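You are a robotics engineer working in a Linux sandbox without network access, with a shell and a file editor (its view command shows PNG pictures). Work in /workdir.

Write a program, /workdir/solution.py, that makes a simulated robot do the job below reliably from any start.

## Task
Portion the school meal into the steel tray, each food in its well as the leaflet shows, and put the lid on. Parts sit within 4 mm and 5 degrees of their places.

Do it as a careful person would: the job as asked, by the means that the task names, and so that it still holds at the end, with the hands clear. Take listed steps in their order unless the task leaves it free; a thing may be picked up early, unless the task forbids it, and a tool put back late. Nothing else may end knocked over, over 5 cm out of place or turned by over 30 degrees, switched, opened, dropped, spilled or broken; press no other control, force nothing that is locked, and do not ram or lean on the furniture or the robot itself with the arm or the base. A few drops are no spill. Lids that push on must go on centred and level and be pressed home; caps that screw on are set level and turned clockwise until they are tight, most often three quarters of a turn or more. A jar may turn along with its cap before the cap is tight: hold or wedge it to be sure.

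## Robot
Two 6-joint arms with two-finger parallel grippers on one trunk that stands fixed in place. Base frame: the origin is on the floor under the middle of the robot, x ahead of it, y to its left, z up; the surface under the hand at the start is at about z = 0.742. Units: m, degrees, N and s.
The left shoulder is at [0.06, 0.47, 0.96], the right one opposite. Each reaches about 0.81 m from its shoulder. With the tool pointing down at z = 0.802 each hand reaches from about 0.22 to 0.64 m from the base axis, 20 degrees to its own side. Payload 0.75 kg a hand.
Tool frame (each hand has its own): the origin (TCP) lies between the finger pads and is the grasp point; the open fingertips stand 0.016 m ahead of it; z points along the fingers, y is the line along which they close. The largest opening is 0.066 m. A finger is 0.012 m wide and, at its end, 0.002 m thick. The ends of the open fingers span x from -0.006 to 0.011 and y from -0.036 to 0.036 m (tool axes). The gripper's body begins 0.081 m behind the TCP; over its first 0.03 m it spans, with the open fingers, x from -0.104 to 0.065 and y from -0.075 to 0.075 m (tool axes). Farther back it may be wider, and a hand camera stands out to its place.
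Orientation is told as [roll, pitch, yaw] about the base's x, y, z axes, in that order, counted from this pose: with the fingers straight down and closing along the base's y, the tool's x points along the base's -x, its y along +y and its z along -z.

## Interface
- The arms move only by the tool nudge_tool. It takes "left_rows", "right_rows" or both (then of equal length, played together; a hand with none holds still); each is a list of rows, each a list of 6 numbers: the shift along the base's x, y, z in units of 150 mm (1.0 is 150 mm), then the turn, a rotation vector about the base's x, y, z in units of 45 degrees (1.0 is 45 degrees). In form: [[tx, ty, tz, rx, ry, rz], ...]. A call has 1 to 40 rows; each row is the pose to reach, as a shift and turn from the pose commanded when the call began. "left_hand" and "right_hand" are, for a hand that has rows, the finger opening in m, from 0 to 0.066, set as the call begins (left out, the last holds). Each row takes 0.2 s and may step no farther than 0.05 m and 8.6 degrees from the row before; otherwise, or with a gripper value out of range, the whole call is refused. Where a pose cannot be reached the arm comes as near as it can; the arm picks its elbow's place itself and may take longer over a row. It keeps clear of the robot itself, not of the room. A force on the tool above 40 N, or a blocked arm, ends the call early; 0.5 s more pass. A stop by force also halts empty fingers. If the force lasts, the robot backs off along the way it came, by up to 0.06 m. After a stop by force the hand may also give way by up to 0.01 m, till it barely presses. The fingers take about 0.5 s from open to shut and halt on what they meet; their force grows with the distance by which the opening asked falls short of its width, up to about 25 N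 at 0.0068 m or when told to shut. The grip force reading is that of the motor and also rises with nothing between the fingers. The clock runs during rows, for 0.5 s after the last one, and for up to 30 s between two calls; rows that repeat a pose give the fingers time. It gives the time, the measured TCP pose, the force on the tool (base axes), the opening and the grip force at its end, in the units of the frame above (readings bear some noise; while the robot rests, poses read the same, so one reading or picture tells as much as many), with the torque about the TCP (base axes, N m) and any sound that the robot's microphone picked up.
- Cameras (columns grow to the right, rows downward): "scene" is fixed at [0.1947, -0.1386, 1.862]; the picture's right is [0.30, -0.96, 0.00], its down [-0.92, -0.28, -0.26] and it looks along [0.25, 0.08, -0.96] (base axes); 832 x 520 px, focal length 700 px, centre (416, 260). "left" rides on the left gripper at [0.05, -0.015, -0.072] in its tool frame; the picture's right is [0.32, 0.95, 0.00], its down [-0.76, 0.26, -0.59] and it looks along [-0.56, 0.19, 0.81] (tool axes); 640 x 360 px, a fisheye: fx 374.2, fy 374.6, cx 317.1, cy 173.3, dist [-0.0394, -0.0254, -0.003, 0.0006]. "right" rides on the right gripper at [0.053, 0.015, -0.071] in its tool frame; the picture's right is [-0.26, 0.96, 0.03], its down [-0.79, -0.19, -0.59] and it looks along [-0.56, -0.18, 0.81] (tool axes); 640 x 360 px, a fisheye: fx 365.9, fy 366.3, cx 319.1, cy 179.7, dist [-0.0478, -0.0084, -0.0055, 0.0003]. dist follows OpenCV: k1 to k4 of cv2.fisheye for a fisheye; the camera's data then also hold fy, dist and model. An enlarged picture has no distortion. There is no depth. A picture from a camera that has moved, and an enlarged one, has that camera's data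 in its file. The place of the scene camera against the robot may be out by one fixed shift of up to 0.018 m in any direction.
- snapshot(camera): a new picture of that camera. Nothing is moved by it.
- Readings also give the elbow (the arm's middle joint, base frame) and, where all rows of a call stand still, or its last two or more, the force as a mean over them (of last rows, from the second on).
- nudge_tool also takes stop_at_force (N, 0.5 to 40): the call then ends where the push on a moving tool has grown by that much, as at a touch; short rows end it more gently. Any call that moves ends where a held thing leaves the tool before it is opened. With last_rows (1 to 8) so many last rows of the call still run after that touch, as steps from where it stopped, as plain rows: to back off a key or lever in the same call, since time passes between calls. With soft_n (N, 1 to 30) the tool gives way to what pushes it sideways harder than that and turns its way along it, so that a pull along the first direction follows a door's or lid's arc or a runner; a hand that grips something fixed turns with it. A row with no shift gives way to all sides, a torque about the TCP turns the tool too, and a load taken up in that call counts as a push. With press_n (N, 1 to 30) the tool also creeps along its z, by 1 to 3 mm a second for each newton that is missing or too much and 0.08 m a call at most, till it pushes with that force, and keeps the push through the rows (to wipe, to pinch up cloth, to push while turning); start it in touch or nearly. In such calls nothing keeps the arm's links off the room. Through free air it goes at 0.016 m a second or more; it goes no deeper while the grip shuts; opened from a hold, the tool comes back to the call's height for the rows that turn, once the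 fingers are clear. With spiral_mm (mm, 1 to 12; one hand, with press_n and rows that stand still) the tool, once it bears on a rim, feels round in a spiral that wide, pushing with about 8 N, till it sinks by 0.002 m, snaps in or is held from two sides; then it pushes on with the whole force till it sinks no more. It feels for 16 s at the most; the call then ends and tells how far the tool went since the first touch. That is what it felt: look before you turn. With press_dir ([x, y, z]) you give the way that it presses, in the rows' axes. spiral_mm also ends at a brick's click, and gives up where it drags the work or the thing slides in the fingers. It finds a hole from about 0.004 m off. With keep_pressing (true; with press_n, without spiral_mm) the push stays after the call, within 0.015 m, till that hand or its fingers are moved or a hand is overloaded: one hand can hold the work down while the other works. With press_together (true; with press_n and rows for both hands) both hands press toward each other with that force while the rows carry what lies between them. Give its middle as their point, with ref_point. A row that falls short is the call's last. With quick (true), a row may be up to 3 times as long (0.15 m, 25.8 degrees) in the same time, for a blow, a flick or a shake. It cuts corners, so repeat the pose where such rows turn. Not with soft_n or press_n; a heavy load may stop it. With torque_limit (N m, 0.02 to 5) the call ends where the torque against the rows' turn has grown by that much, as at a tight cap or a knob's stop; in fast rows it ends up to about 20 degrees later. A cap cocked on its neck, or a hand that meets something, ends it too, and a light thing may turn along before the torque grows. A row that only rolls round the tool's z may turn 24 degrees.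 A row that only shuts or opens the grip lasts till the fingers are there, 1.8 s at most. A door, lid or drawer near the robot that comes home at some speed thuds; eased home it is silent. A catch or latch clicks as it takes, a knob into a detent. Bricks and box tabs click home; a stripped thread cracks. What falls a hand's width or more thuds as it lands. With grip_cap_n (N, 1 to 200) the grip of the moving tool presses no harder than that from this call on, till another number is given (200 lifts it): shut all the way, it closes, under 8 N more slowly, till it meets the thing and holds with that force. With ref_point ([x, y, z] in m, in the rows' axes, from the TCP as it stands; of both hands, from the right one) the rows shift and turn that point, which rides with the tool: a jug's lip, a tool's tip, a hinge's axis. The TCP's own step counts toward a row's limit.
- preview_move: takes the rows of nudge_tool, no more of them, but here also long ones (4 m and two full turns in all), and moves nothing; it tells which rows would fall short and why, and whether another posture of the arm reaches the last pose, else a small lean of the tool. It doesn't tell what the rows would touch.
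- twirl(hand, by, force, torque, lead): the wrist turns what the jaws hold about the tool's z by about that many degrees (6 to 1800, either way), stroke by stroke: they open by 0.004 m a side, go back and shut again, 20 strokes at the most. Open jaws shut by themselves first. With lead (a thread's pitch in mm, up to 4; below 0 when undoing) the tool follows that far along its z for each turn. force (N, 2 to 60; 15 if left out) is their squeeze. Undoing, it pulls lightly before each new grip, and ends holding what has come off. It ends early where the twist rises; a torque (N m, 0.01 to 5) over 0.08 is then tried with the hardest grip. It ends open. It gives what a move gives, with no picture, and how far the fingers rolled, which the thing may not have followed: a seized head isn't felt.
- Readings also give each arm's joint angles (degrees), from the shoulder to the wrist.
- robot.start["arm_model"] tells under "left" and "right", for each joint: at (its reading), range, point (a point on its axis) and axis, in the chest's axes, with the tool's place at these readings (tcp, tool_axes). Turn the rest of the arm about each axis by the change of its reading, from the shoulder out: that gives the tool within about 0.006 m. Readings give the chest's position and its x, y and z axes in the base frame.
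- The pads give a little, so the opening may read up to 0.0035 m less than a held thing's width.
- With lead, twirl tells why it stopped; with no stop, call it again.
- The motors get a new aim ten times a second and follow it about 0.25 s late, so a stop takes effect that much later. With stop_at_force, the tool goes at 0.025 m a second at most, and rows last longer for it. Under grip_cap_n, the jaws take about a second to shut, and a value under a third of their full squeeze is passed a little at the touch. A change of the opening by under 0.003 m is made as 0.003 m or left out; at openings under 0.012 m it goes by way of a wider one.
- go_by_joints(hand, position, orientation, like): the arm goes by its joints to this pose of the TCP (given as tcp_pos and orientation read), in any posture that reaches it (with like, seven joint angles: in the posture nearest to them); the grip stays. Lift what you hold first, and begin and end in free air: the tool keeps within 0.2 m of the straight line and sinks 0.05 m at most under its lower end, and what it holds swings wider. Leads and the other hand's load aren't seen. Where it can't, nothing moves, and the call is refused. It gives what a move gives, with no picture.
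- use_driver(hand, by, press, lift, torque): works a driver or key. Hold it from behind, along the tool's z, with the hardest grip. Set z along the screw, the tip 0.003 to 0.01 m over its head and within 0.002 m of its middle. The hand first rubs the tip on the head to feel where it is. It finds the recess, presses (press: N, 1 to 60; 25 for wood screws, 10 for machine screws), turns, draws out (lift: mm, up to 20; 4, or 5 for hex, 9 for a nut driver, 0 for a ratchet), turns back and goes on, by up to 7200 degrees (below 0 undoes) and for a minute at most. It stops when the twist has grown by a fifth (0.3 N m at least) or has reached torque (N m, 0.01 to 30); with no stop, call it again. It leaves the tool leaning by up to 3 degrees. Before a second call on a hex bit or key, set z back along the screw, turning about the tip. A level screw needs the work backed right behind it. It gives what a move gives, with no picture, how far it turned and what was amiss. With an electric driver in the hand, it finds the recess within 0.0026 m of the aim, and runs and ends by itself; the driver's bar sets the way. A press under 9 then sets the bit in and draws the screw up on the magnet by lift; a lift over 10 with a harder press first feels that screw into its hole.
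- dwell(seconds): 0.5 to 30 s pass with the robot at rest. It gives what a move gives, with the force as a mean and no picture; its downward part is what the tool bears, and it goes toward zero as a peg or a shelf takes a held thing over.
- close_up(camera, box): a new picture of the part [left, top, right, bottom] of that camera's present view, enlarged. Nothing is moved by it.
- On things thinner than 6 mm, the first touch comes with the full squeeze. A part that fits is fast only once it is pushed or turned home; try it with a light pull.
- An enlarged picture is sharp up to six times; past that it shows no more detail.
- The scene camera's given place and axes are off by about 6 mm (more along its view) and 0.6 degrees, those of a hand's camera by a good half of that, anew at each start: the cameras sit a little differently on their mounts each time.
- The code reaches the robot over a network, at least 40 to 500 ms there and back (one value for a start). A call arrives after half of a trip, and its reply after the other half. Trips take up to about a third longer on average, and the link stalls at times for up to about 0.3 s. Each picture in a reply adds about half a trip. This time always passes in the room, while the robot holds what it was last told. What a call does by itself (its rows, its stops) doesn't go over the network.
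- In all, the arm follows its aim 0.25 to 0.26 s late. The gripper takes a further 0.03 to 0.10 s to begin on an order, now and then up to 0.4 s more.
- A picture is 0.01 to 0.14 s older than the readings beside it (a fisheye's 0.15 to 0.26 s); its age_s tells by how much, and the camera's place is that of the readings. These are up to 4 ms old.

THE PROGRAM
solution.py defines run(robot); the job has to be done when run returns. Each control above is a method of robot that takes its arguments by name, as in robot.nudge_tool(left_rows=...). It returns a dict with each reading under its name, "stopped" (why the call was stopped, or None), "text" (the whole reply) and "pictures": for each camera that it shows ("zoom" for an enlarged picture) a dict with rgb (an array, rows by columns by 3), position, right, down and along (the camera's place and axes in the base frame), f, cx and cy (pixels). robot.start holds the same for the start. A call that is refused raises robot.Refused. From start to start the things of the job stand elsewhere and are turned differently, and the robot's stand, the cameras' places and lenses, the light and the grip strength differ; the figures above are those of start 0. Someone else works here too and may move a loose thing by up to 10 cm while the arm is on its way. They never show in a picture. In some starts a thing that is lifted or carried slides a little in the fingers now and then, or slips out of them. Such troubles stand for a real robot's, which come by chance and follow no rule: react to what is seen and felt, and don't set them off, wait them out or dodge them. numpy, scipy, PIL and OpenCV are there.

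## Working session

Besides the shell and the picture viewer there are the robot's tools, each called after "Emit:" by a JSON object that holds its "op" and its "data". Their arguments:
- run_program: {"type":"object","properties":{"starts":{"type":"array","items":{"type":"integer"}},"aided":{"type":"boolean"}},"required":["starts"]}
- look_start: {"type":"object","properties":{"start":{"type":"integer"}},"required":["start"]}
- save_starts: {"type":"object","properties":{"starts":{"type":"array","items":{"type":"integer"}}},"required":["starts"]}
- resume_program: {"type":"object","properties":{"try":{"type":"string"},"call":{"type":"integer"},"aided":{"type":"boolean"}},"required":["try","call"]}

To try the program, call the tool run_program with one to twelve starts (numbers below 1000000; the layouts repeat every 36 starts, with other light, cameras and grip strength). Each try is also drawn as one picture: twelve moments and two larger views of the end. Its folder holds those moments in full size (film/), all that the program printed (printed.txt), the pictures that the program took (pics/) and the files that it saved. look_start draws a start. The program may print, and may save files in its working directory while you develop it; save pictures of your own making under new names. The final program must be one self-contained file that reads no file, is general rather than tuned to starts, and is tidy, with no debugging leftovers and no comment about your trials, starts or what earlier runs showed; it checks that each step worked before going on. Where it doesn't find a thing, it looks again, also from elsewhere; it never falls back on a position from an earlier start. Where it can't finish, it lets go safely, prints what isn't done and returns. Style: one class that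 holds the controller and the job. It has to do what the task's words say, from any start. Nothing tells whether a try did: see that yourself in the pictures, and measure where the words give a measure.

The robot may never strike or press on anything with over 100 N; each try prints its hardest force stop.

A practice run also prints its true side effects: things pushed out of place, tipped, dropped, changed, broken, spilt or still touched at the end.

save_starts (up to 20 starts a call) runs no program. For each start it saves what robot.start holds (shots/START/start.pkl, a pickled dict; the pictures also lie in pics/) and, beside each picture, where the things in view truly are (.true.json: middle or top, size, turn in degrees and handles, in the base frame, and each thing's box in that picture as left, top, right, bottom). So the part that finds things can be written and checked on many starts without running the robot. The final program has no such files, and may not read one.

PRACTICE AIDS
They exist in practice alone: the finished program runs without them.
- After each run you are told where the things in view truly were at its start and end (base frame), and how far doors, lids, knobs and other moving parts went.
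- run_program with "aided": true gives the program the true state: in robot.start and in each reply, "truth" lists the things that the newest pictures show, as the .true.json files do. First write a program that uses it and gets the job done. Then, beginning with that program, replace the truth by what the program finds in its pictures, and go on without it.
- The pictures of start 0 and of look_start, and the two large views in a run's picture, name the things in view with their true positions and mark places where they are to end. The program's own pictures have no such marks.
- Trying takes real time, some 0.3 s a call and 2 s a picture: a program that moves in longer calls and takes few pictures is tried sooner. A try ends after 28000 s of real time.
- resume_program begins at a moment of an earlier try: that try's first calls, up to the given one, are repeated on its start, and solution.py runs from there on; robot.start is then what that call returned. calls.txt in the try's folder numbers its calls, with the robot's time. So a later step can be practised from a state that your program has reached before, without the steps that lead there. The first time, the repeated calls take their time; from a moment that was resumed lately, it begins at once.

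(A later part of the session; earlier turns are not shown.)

```bash
cd /workdir && ls && wc -l src/*.py && cat b.sh && cat src/a_head.py src/b_things.py
```

```text
__pycache__
b.sh
dev
mosaic.py
pics
runs
s.sh
shots
solution.py
src
start0
tile.py
v
   175 src/a_head.py
   368 src/b_things.py
   211 src/c_plan.py
   379 src/d_class.py
   336 src/e_job.py
   137 src/f_slide.py
   206 src/g_lid.py
   127 src/h_run.py
  1939 total
#!/bin/sh
cd /workdir; cat src/*.py dev/x0.py dev/$1.py dev/rec.py > solution.py; python -m py_compile solution.py
"""Portions the school meal into the steel tray and puts the lid on.

Lengths are in metres and angles in degrees. Poses are 4 x 4 matrices in the base frame; a hand's
pose is that of the point midway between its fingertips.
"""
from collections import Counter
from itertools import combinations, product
from types import SimpleNamespace

import cv2
import numpy as np
from scipy import ndimage
from scipy.spatial.transform import Rotation

inv, norm = np.linalg.inv, np.linalg.norm


# ---------------------------------------------------------------------------------- geometry

def shift(x=0.0, y=0.0, z=0.0):
    """Translation; arrays give a stack of them."""
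    step = np.stack(np.broadcast_arrays(x, y, z), -1)
    pose = np.tile(np.eye(4), step.shape[:-1] + (1, 1))
    pose[..., :3, 3] = step
    return pose


def turn(axis, degrees):
    """Rotation about 'x', 'y' or 'z'; an array gives a stack of them."""
    angle = np.radians(degrees)
    i, j = {'x': (1, 2), 'y': (2, 0), 'z': (0, 1)}[axis]
    pose = np.tile(np.eye(4), np.shape(angle) + (1, 1))
    pose[..., i, i] = pose[..., j, j] = np.cos(angle)
    pose[..., j, i], pose[..., i, j] = np.sin(angle), -np.sin(angle)
    return pose


def frame(position, rotation):
    pose = shift(*position)
    pose[:3, :3] = rotation.as_matrix()
    return pose


def level(x, y, z, yaw):
    return shift(x, y, z) @ turn('z', yaw)


def yaw_of(pose):
    return np.degrees(np.arctan2(pose[..., 1, 0], pose[..., 0, 0]))


def wrap(angle, period=360.0):
    return (angle + period / 2) % period - period / 2


def carry(pose, points):
    """Points moved by a pose, or by each of a stack of poses."""
    return points @ np.swapaxes(pose[..., :3, :3], -1, -2) + pose[..., None, :3, 3]


def difference(start, end):
    """Shift and rotation vector, in base axes, that lead from one pose to another."""
    spin = Rotation.from_matrix(end[:3, :3] @ start[:3, :3].T)
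    return np.r_[end[:3, 3] - start[:3, 3], spin.as_rotvec(degrees=True)]


def displaced(pose, change):
    """The inverse of difference."""
    spin = Rotation.from_rotvec(change[3:], degrees=True) * Rotation.from_matrix(pose[:3, :3])
    return frame(pose[:3, 3] + change[:3], spin)


def between(start, end, count):
    """So many poses on the straight way from start to end, without the start."""
    change = difference(start, end)
    return [displaced(start, change * (i + 1) / count) for i in range(count)]


def grid(*axes):
    """All combinations of the values given, as one flat array for each axis."""
    return [a.ravel() for a in np.meshgrid(*axes, indexing='ij')]


# ------------------------------------------------------------------------------------- robot

HANDS = ('left', 'right')
OTHER = {'left': 'right', 'right': 'left'}
SHOULDER = {'left': np.array([0.06, 0.47, 0.96]), 'right': np.array([0.06, -0.47, 0.96])}
SENSE = {'left': np.array([-1, 1, 1, -1, 1, -1]), 'right': np.ones(6)}
UPPER_ARM, ELBOW_BEND = np.hypot(0.3, 0.06), np.degrees(np.arctan2(0.06, 0.3))
FOREARM, WRIST = 0.3, 0.1997
JOINT_RANGE = np.array([[-165, -95, 15, -165, -99, -166], [165, 67.5, 170, 165, 119, 166]])
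JOINT_RESERVE = np.array([9, 2.4, 7, 9, 5.5, 8.5])
GIVE = np.array([0.27, 0.27, 0.27, 0.5, 0.5, 2])  # of each joint, in degrees for a newton metre
TIP = shift(0.0035, 0, 0.016)
TOOL_DOWN = turn('y', 180)
WIDE = 0.066
PARKED, PARKED_BACK = np.array([[-50, -8, 93, 0, 90, -50], [-105, -8, 93, 0, 90, -50]])
ALOFT = np.array([0, -8, 93, 0, 25, 0])
CALIBRATION_POSTURES = np.array([
    [41, -1, 86, 0, 83, -4], [52, 20, 70, -30, 80, -20], [23, 17, 53, 37, 94, 46],
    [49, 32, 46, 12, 94, 12], [40, -39, 111, -42, 59, -102], [-24, -8, 93, 31, 64, -154],
    [-13, 19, 101, 61, 81, -59], [8, 14, 145, 129, 77, -65], [5, -5, 90, 0, 80, 20],
    [25, -10, 88, 25, 70, 125]])
# Expected size of the errors that calibration finds. For each arm: six joint offsets, and the shift
# and turn of its base and of its camera; last, the shift and turn of the scene camera.
ERROR_SIZE = np.repeat([1.2, 3.0, 0.002, 0.6, 0.003, 0.25] * 2 + [0.012, 0.5], 3)


def forward(hand, joints):
    """TCP pose for the six joint angles."""
    a, b, c, d, e, f = np.moveaxis(joints * SENSE[hand], -1, 0)
    return (shift(*SHOULDER[hand]) @ turn('z', a) @ turn('y', b + ELBOW_BEND) @ shift(z=UPPER_ARM)
            @ turn('y', c - ELBOW_BEND) @ shift(z=FOREARM)
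            @ turn('z', d) @ turn('y', e) @ turn('z', f) @ shift(z=WRIST))


def inverse(hand, tcp, flipped=False, longest=UPPER_ARM + FOREARM - 1e-6):
    """Joint angles for a TCP pose; for one out of reach, those that come nearest."""
    x, y, z = np.moveaxis(tcp[..., :3, 3] - WRIST * tcp[..., :3, 2] - SHOULDER[hand], -1, 0)
    span = np.clip(np.sqrt(x * x + y * y + z * z), 0.02, longest)
    a = np.degrees(np.arctan2(y, x))
    rise = np.arccos((UPPER_ARM ** 2 + span ** 2 - FOREARM ** 2) / (2 * UPPER_ARM * span))
    b = np.degrees(np.arctan2(np.hypot(x, y), z) - rise)
    c = np.degrees(np.arccos((span ** 2 - UPPER_ARM ** 2 - FOREARM ** 2)
                             / (2 * UPPER_ARM * FOREARM)))
    m = turn('y', -b - c) @ turn('z', -a) @ tcp
    s = -1 if flipped else 1
    d, e, f = np.degrees([np.arctan2(s * m[..., 1, 2], s * m[..., 0, 2]),
                          s * np.arccos(np.clip(m[..., 2, 2], -1, 1)),
                          np.arctan2(s * m[..., 2, 1], -s * m[..., 2, 0])])
    return np.stack([a, b - ELBOW_BEND, c + ELBOW_BEND, d, e, f], -1) * SENSE[hand]


def in_range(joints, spare=0.0):
    return np.all((joints > JOINT_RANGE[0] + spare) & (joints < JOINT_RANGE[1] - spare), -1)


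def joint_lag(joints):
    """How far each joint's command must lead it against weight, and against friction."""
    forearm = FOREARM * np.sin(np.radians(joints[1] + joints[2]))
    reach = forearm + UPPER_ARM * np.sin(np.radians(joints[1] + ELBOW_BEND))
    return (np.array([0, -2.42 * reach, -2.0 * forearm, 0, 0.05, 0]),
            np.array([0.28, 0.05 + 1.45 * abs(reach), 0.42, 0.1, 0.1, 0.26]))


def finger_points(opening, side, depths):
    """Corners of one finger's cross sections at these distances from its tip."""
    depth, edge, outer = grid(depths, (-1, 1), (0, 1))
    return np.c_[edge * (0.0052 + 0.24 * depth) - 0.04 * depth,
                 side * (opening / 2 + 0.04 * depth + outer * (0.002 + 0.29 * depth)), -depth]


def project(view, points):
    local = carry(inv(view.pose), points)
    return view.centre + view.focal * local[..., :2] / np.maximum(local[..., 2:], 1e-3)


def rays(view, pixels):
    """Unit rays through pixels, in the camera's axes."""
    ray = np.c_[(pixels - view.centre) / view.focal, np.ones(len(pixels))]
    return ray / norm(ray, axis=1, keepdims=True)


def sample(image, pixels):
    return cv2.remap(image, np.clip(pixels, -9, 9999).astype(np.float32), None, cv2.INTER_LINEAR)


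def blank_out(view, points):
    """Clears the part of a view's mask that the convex body with these points covers."""
    points = points[carry(inv(view.pose), points)[:, 2] > 0.01]
    if len(points):
        pixels = np.clip(project(view, points), -9999, 9999).round().astype(np.int32)
        cv2.fillConvexPoly(view.mask, cv2.convexHull(pixels), 0)


# ------------------------------------------------------------------------------------ things
# Shapes are written in millimetres at nominal size, round the middle of the thing's foot. The
# tray's x points to its three dots and its y to the small wells.

def ring(half_x, half_y, radius, z, x=0.0, y=0.0):
    """A level rectangle with rounded corners."""
    quarter, angle = np.radians(grid((0, 90, 180, 270), np.linspace(0, 90, 7)))
    corner = np.sign(np.c_[np.cos(quarter + 0.7), np.sin(quarter + 0.7)])
    flat = (corner * [half_x - radius, half_y - radius] + [x, y]
            + radius * np.c_[np.cos(quarter + angle), np.sin(quarter + angle)])
    return np.c_[flat, np.full(len(flat), z)] / 1000


def disc(radius, z, x=0.0, y=0.0):
    return ring(radius, radius, radius, z, x, y)


def slab(half_outline, *layers):
    """An outline that is symmetric about x, at each of several (height, size) layers."""
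    return np.array([(size * x, side * size * y, z) for x, y in half_outline
                     for side in (-1, 1) for z, size in layers]) / 1000


def loaf(z, *sections):
    """A body along x, given by the x, y, half width and half height of its cross sections."""
    angle = np.radians(np.arange(0, 360, 22.5))
    across = np.c_[0 * angle, np.cos(angle), np.sin(angle)]
    across /= norm(across, 3, axis=1, keepdims=True)
    return np.vstack([across * [0, wide, high] + [x, y, z] for x, y, wide, high in sections]) / 1000


# Half sizes, corner radius and middle of each well at the rim.
WELLS = [(42.4, 41.0, 18, -89.3, 51.8), (42.4, 41.0, 18, 0, 51.8), (42.4, 41.0, 18, 89.3, 51.8),
         (48.6, 48.6, 48.6, -82.9, -44.2), (79.4, 49.0, 19, 52.0, -43.9)]
RIM, WELL_FLOOR, WELL_TAPER, DIVIDER = 0.045, 0.004, 0.0088, 0.0079
PAN_FLOOR, PAN_RIM, PAN_WALL = 0.0043, 0.023, 0.02
LID_FOOT, LID_HEIGHT = 0.0475, 0.015
RIND = [(-30.3, 0), (-26.3, 23.3)]
WORK_AREA = (0.55, -0.15, 0.742), (0.42, 0.75)  # middle and half size

# A thing is a list of convex outlines, each with the way in which its inside differs from the
# outside; CONTRAST gives that as weights of red, green and blue.
CONTRAST = {'steel': (1, -1, 0), 'blue': (0, -1, 1), 'warm': (1, 0, -1),
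            'dark': (-0.1, -0.1, -0.1), 'bright': (0.25, 0.25, 0.25), 'orange': (1, -0.5, -0.5)}
SHAPES = {
    'tray': [(np.r_[ring(141.8, 103.1, 16, 46), ring(141.8, 103.1, 16, 44)], 'steel')]
    + [(ring(a, b, r, 45, x, y), 'dark') for a, b, r, x, y in WELLS]
    + [(disc(3.8, 46.5, 137.6, y), 'orange') for y in (-11.6, 0, 11.6)],
    'lid': [(np.r_[ring(147, 108.6, 21, 0), ring(147, 108.6, 21, 6),
                   ring(141.7, 103.2, 14, 15)], 'steel'), (disc(19.5, 15.5), 'orange')],
    'pan': [(np.r_[ring(160, 145, 29, 20.5), ring(145.7, 130.7, 15, 0)], 'blue')],
    'rice': [(np.r_[disc(21.6, 0), disc(22.9, 29.5), disc(17.6, 37.5)], 'warm'),
             (disc(17.6, 37.5), 'bright')],
    'corn': [(np.r_[disc(22.6, 0), disc(23.8, 33.8)], 'warm'), (disc(23.5, 33.8), 'warm'),
             (disc(10, 35.5), 'warm')],
    'tempeh': [(np.r_[ring(26, 14.5, 8, 0), ring(31, 19.6, 10.4, 6.4), ring(31, 19.6, 10.4, 9.6),
                      ring(29.2, 17.5, 7.8, 12.9), ring(25, 13.5, 8, 16)], 'warm')],
    'melon': [(slab([*rind, (29.1, 17)], (low, 1), (22.7, 1)), 'warm') for rind, low in (
        (RIND, 0), (RIND, 22.6), ([(-25.2, 0), (-22.3, 22)], 22.6))],
    'drumstick': [(loaf(15.2, (-33.6, -1.2, 4, 3), (-31.5, -0.7, 12, 6), (-27, -0.4, 17.8, 13.3),
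                        (-20, 0.2, 22.6, 14.3), (-12, -0.6, 22.3, 15.2), (-3, 0.1, 20.3, 15),
                        (9, 2.3, 15, 14), (21, 1.8, 7.1, 4.5)), 'warm'),
                  (loaf(14.3, (18, 1, 6.8, 6), (28, 1, 6.8, 6), (31.5, 1, 5.2, 5), (35, 1, 1.5, 1.5)),
                   'warm')]}
# The least turn after which a thing is as before (15 stands for any), and the foods' colours.
PERIOD = {'tray': 360, 'lid': 180, 'pan': 180,
          'rice': 15, 'corn': 15, 'tempeh': 180, 'melon': 360, 'drumstick': 360}
COLOUR = {'rice': (200, 196, 188), 'corn': (200, 175, 85), 'tempeh': (170, 130, 75),
          'melon': (190, 85, 85), 'drumstick': (120, 85, 58)}
# The least share of a food's outline that must lie on edges; less will do for rice against steel.
RECOGNISED, FAINT = 0.58, 0.45


def thing_at(kind, pose, scale=1.0):
    """A thing; its token makes it equal to itself alone."""
    return SimpleNamespace(token=object(), kind=kind, pose=pose, scale=scale, match=0.0, seen=0.0)


def body(thing):
    """All points of a thing's shape, in the base frame."""
    return carry(thing.pose, np.vstack([points for points, _ in SHAPES[thing.kind]]) * thing.scale)


def half_size(thing):
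    return np.vstack([points for points, _ in SHAPES[thing.kind]]).max(0) * thing.scale


def middle_of(thing):
    return (thing.pose @ shift(z=half_size(thing)[2] / 2))[:3, 3]


def distance(thing, other):
    return norm(middle_of(thing) - middle_of(other))


def lies_in(thing, vessel):
    return np.all(np.abs(carry(inv(vessel.pose), middle_of(thing))[0, :2]) < half_size(vessel)[:2])


def fallen(food):
    return food.pose[2, 2] < 0.9


def misfit(thing, pose):
    """How far a thing is from a pose, in multiples of what the task allows.

    Its height, which is seen less well, counts half."""
    change = difference(thing.pose, pose)
    spin = wrap(yaw_of(pose) - yaw_of(thing.pose), PERIOD[thing.kind]) * (PERIOD[thing.kind] > 15)
    tilt = np.degrees(norm(thing.pose[:3, 2] - pose[:3, 2]))
    return max(norm(change[:3] * [1, 1, 0.5]) / 0.004, np.hypot(spin, tilt) / 5)


# ------------------------------------------------------------------------------------ seeing

def without(view, things):
    """A view with these things masked."""
    masked = SimpleNamespace(**{**vars(view), 'mask': view.mask.copy()})
    for thing in things:
        blank_out(masked, body(thing))
    return masked


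def likeness(rgb, look):
    """From 0 to 1, how much each pixel has the given look."""
    red, green, blue = np.moveaxis(np.log(rgb + 8), -1, 0)
    score = {'dark': lambda: (4.5 - green) / 10, 'bright': lambda: (green - 4.6) / 10,
             'table': lambda: np.minimum(green - red - 0.13, green - blue + 0.1),
             'steel': lambda: red - green + 0.14,
             'blue': lambda: np.minimum(blue - green - 0.14, blue - red - 0.35),
             'warm': lambda: 0.5 * (red - blue + 0.25),
             'orange': lambda: red - np.maximum(green, blue) - 0.13}[look]()
    return np.clip(0.5 + 5 * score, 0, 1)


def plan_view(views, middle, half, cell):
    """The views' colours on a level plane round a point, and how far each is to be trusted."""
    x, y = np.meshgrid(*[np.arange(-round(h / cell), round(h / cell) + 1) * cell for h in half],
                       indexing='ij')
    points = np.dstack([x, y, 0 * x]) + middle
    layers = []
    for view in views:
        pixels, sight = project(view, points), view.pose[:3, 3] - points
        trust = sample(view.mask, pixels) * (sight[..., 2] / norm(sight, axis=2)) ** 3
        layers.append((sample(view.rgb, pixels), trust.astype(np.float32)))
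    return SimpleNamespace(points=points, cell=cell, layers=layers)


def evidence(plan, look):
    total = sum(trust * likeness(rgb, look) for rgb, trust in plan.layers)
    return (total + 0.01) / (sum(trust for _, trust in plan.layers) + 0.02)


def search(plan, thing, yaws):
    """For each yaw and each cell of a plan view, how well a thing's outlines would fit there."""
    side = int(norm(body(thing)[:, :2], axis=1).max() / plan.cell) + 6
    stamps = {}
    for points, look in SHAPES[thing.kind]:
        inside = np.zeros((2 * side + 1,) * 2, np.uint8)
        corners = carry(thing.pose, points * thing.scale)[:, 1::-1] / plan.cell + side
        cv2.fillConvexPoly(inside, cv2.convexHull((16 * corners).astype(np.int32)), 1, shift=4)
        stamps[look] = np.maximum(stamps.get(look, 0), inside.astype(np.float32))
    scores = np.zeros((len(yaws),) + plan.points.shape[:2], np.float32)
    for look, inside in stamps.items():
        stamp = inside - cv2.GaussianBlur(inside, None, 2)
        stamp *= {'dark': 4, 'orange': 0.3}.get(look, 1) / np.maximum(stamp, 0).sum()
        seen = evidence(plan, look)
        for score, yaw in zip(scores, yaws):
            spin = cv2.getRotationMatrix2D((side, side), float(yaw), 1)
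            score += cv2.filter2D(seen, -1, cv2.warpAffine(stamp, spin, stamp.shape))
    return scores


def outline(view, thing, spacing):
    """Points on a thing's outlines in one view, their outward directions and their contrasts."""
    hulls, found = [], []
    for points, look in SHAPES[thing.kind]:
        pixels = project(view, carry(thing.pose, points * thing.scale)).astype(np.float32)
        loop = cv2.convexHull(pixels, returnPoints=False).ravel()
        loop = np.r_[loop, loop[0]]
        sides = np.diff(points[loop], axis=0)
        ends = np.cumsum(norm(sides, axis=1) + 1e-9)
        along = np.linspace(0, ends[-1], max(int(ends[-1] / spacing), 12), endpoint=False) + 1e-4
        i = np.searchsorted(ends, along)
        back = (ends[i] - along) / (norm(sides[i], axis=1) + 1e-9)
        outward = np.diff(pixels[loop], axis=0)[i, ::-1] * [1, -1]
        found.append(np.c_[points[loop[i + 1]] - sides[i] * back[:, None],
                           outward / (norm(outward, axis=1, keepdims=True) + 1e-9),
                           np.tile(CONTRAST[look], (len(i), 1))])
        hulls.append(pixels[loop])
    if thing.kind == 'drumstick':
        for i, hull in enumerate(hulls[::-1]):
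            pixels = project(view, carry(thing.pose, found[i][:, :3] * thing.scale))
            found[i] = found[i][[cv2.pointPolygonTest(hull, tuple(p), False) < 0 for p in pixels]]
    return np.hsplit(np.vstack(found), [3, 5])


def adjusted(thing, change):
    """A thing shifted, turned about its middle, and scaled."""
    middle = shift(z=half_size(thing)[2] / 2)
    return thing_at(thing.kind, displaced(thing.pose @ middle, change[:6]) @ inv(middle),
                    thing.scale + change[6])


def edge_profiles(view, thing, spread, offsets):
    """Edge strength across the outline, and how far each unit of spread would move the outline."""
    points, outward, weights = outline(view, thing, 0.003 if half_size(thing)[0] < 0.1 else 0.007)
    placed = [carry(t.pose, points * t.scale)
              for t in [thing] + [adjusted(thing, 0.01 * change) for change in np.diag(spread)]]
    pixels = project(view, np.array(placed))
    pixel_size = (norm(rays(view, pixels[0] + outward) - rays(view, pixels[0]), axis=1)
                  * norm(placed[0] - view.pose[:3, 3], axis=1))
    slopes = 100 * np.sum((pixels[1:] - pixels[0]) * outward, 2).T * pixel_size[:, None]
    taps = pixels[0][:, None] + outward[:, None] * (offsets / pixel_size[:, None])[..., None]
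    along = (outward[:, ::-1] * [0.0005, -0.0005] / pixel_size[:, None])[:, None]
    colours = np.mean([sample(view.rgb, taps + step * along) for step in range(-2, 3)], 0)
    blur = max(1.3, 0.6 * np.median(pixel_size) / (offsets[1] - offsets[0]))

    def fall(profile):
        return -2.5 * blur * ndimage.gaussian_filter1d(profile, blur, 1, order=1, mode='nearest')
    if thing.kind in COLOUR:  # steel mirrors the food's own colour, so any change counts
        change = fall(np.log(colours + 12))
        edges = norm(1.5 * change - 0.92 * change.mean(2, keepdims=True), axis=2)
        edges -= ndimage.gaussian_filter1d(edges, 4 * blur, mode='nearest')
    else:
        light = np.minimum(colours.mean((1, 2)), colours[:, -len(offsets) // 3:].mean((1, 2))) + 15
        edges = fall(np.sum(colours * weights[:, None], 2) / light[:, None])
    clear = ndimage.minimum_filter1d(sample(view.mask, taps), int(4 * blur) + 1)
    visible = clear[:, len(offsets) // 2] > 0
    return (edges * clear)[visible], slopes[visible], pixel_size[visible], [visible.mean()]


def fit(thing, views, spread, reach, hidden_by=()):
    """Moves a thing's model onto its outlines in the views.

    spread tells how unsure x, y, z, the three turns and the scale are, and reach how far off the
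    outlines may be. The result's match is the share of the outline in view that lies on an edge,
    and its seen how many whole outlines' worth were in view."""
    spread, state, views = np.array(spread), np.zeros(7), [without(v, hidden_by) for v in views]
    for stage, span in enumerate(np.maximum(reach * np.array([1, 0.6, 0.35, 0.2, 0.1]), 0.0025)):
        offsets = np.linspace(-1.3, 1.3, 53) * span
        now = adjusted(thing, state * spread)
        profiles = [edge_profiles(view, now, spread, offsets) for view in views]
        if sum(len(profile[0]) for profile in profiles) < 8:
            return thing_at(thing.kind, thing.pose, thing.scale)
        edges, slopes, pixel_size, seen = map(np.concatenate, zip(*profiles))
        strength, rows = np.tanh(np.maximum(edges, 0) / 0.2), np.arange(len(edges))
        if stage == 0:
            steps = np.zeros((15 * 15 * 9, 7))
            steps[:, [0, 1, 5]] = np.transpose(grid(*[np.linspace(-1, 1, n) for n in (15, 15, 9)]))
            steps *= np.minimum(span / (np.abs(slopes).max(0) + 1e-9), 2.5)
            taps = np.clip(steps @ slopes.T / (offsets[1] - offsets[0]) + 26.5, 0, 52).astype(int)
            worth = ndimage.maximum_filter1d(strength, 5)[rows, taps].mean(1)
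            state += steps[np.argmax(worth - 0.003 * np.sum(steps ** 2, 1))]
            continue
        peaks = strength * (edges == ndimage.maximum_filter1d(edges, 7))
        best = np.argmax(peaks * np.exp(-2 * (offsets / span) ** 2), 1)
        found, noise = offsets[best], np.hypot(span / 6, 0.6 * pixel_size)
        step = np.zeros(7)
        for slack in (3, 2, 1.5, 1, 1):
            miss = (found - slopes @ step) / noise / slack
            weighted = slopes.T * peaks[rows, best] / noise ** 2 / (1 + miss ** 2 / 2) ** 2 / 4
            step = np.linalg.solve(weighted @ slopes + np.eye(7), weighted @ found - state)
        state += step
    result = adjusted(thing, state * spread)
    close = np.abs(found - slopes @ step) < np.hypot(0.0012, pixel_size)
    result.match, result.seen = np.mean(close & (peaks[rows, best] > 0.25)), seen.sum()
    result.miss = found - slopes @ step #DEV
    return result


def steep_views(views, thing, most=8):
    """The views that show most of a thing from above."""
    def worth(view):
        sight = view.pose[:3, 3] - thing.pose[:3, 3]
        return sample(view.mask, project(view, body(thing)[None])).mean() * sight[2] / norm(sight)
    return [view for view in sorted(views, key=worth, reverse=True)[:most] if worth(view) > 0.1]


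def sightings(kind, scale, views, middle, half, count):
    """The likeliest places of a thing on a level area, each with a few of its likeliest yaws."""
    thing, large = thing_at(kind, np.eye(4), scale), kind not in COLOUR
    top = half_size(thing)[2] * (1 if large else 0.7)
    plan = plan_view(views, np.add(middle, [0, 0, top]), half, 0.004 if large else 0.002)
    yaws = np.arange(0, PERIOD[kind], 4 if large else 15)
    scores = search(plan, thing, yaws)
    for _ in range(count):
        _, i, j = np.unravel_index(scores.argmax(), scores.shape)
        near = np.s_[:, max(i - 10, 0):i + 11, max(j - 10, 0):j + 11]
        for _ in range(int(yaws[-1] // 90) + 1):
            k, i, j = np.unravel_index(scores[near].argmax(), scores[near].shape)
            scores[near][np.abs(wrap(yaws - yaws[k])) < 50] = -1
            yield thing_at(kind, level(*plan.points[near[1:]][i, j, :2], middle[2], yaws[k]), scale)


def locate(kind, scales, views, middle, half, unsure=(0.0, 0.0), hidden_by=(), enough=0.52):
    """Finds the tray, lid or pan; None if it fails. unsure is the spread of height and scale."""
    found = []
    for scale in scales:
        for thing in sightings(kind, scale, views, middle, half, 2):
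            chosen = steep_views(views, thing)
            for reach in (0.022, 0.008):
                thing = fit(thing, chosen, (0.01, 0.01, unsure[0], 0, 0, 3, unsure[1]), reach,
                            hidden_by)
            found.append((thing.match * min(thing.seen / 1.2, 1), thing))
    worth, best = max(found, key=lambda option: option[0])
    return best if worth > enough else None


def tint_angle(rgb, kind):
    """The angle between the tint of these colours and that of a kind of food."""
    seen, wanted = (np.log((c + 1.0) / (c[..., 1:2] + 1)) + [0, 0.25, 0] for c in (rgb, np.array(COLOUR[kind])))
    return np.degrees(np.arccos(seen @ wanted / (norm(seen, axis=-1) * norm(wanted) + 1e-6)))


def off_colour(food, views):
    """How far the tint that is seen at a food's place is from the one that it should have."""
    points = middle_of(food) + np.dstack(grid(*[np.linspace(-0.009, 0.009, 4)] * 3))
    seen = [sample(v.rgb, project(v, points))[sample(v.mask, project(v, points)) > 0] for v in views]
    return tint_angle(np.median(np.vstack(seen + [[0, 9, 0]]), 0), food.kind)


def patches(kind, views, middle, half, heights=(0,)):
    """Points round a middle at which the views show a patch of a food's colour, clearest first."""
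    points, scores = [], []
    for height in heights:
        plan = plan_view(views, np.add(middle, [0, 0, height]), half, 0.003)
        alike = sum(trust * np.exp(-(tint_angle(rgb, kind) / 22) ** 2) * np.minimum(rgb[..., 0] / COLOUR[kind][0], 1)
                    for rgb, trust in plan.layers) / (sum(trust for _, trust in plan.layers) + 0.01)
        scores.append(ndimage.gaussian_filter(alike, 3.5) - 0.6 * ndimage.gaussian_filter(alike, 10))
        points.append(plan.points)
    scores = np.array(scores)
    peaks = (scores == ndimage.maximum_filter(scores, 13)) & (scores > 0.05)
    return np.array(points)[peaks][np.argsort(-scores[peaks])]


def tumbled(kind, scale, views, point, table):
    """The best fit of a food that lies in any attitude near a point; upright ones are favoured."""
    options = []
    for foot, yaw in product((WELL_FLOOR, PAN_RIM, RIM), range(0, PERIOD[kind], 24)):
        options.append((thing_at(kind, level(*point[:2], table + foot, yaw), scale), 0))
    for tilt, toward, yaw in product((45, 90), range(0, 360, 45), range(0, PERIOD[kind], 45)):
        food = thing_at(kind, turn('z', toward) @ turn('y', tilt) @ turn('z', yaw), scale)
        food.pose = shift(*point - middle_of(food)) @ food.pose
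        options.append((food, 12))
    for reach, keep in ((0.016, 30), (0.012, 12), (0.007, 5), (0.004, 1)):
        options = [(fit(food, views, (0.006, 0.006, 0.006, tilt, tilt, 12, 0), reach), tilt)
                   for food, tilt in options]
        options = sorted(options, key=lambda option: option[1] / 200 - option[0].match)[:keep]
    return options[0][0]


def find_foods(kinds, scale, views, middle, half):
    """As many as can be found of these foods, standing on a level area."""
    options, taken, kinds = [], [], list(kinds)
    for kind in dict.fromkeys(kinds):
        for food in sightings(kind, scale, views, middle, half, 14):
            tint = off_colour(food, views)
            if tint < 45:
                for reach in (0.01, 0.004):
                    food = fit(food, views, (0.005, 0.005, 0.001, 0, 0, 8, 0), reach)
                options.append((food.match * min(food.seen / 0.7, 1) - tint / 150, food))
    for worth, food in sorted(options, key=lambda option: -option[0]):
        if worth > RECOGNISED and food.kind in kinds and all(distance(food, t) > 0.025 for t in taken):
            kinds.remove(food.kind)
            taken.append(food)
    return taken
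```

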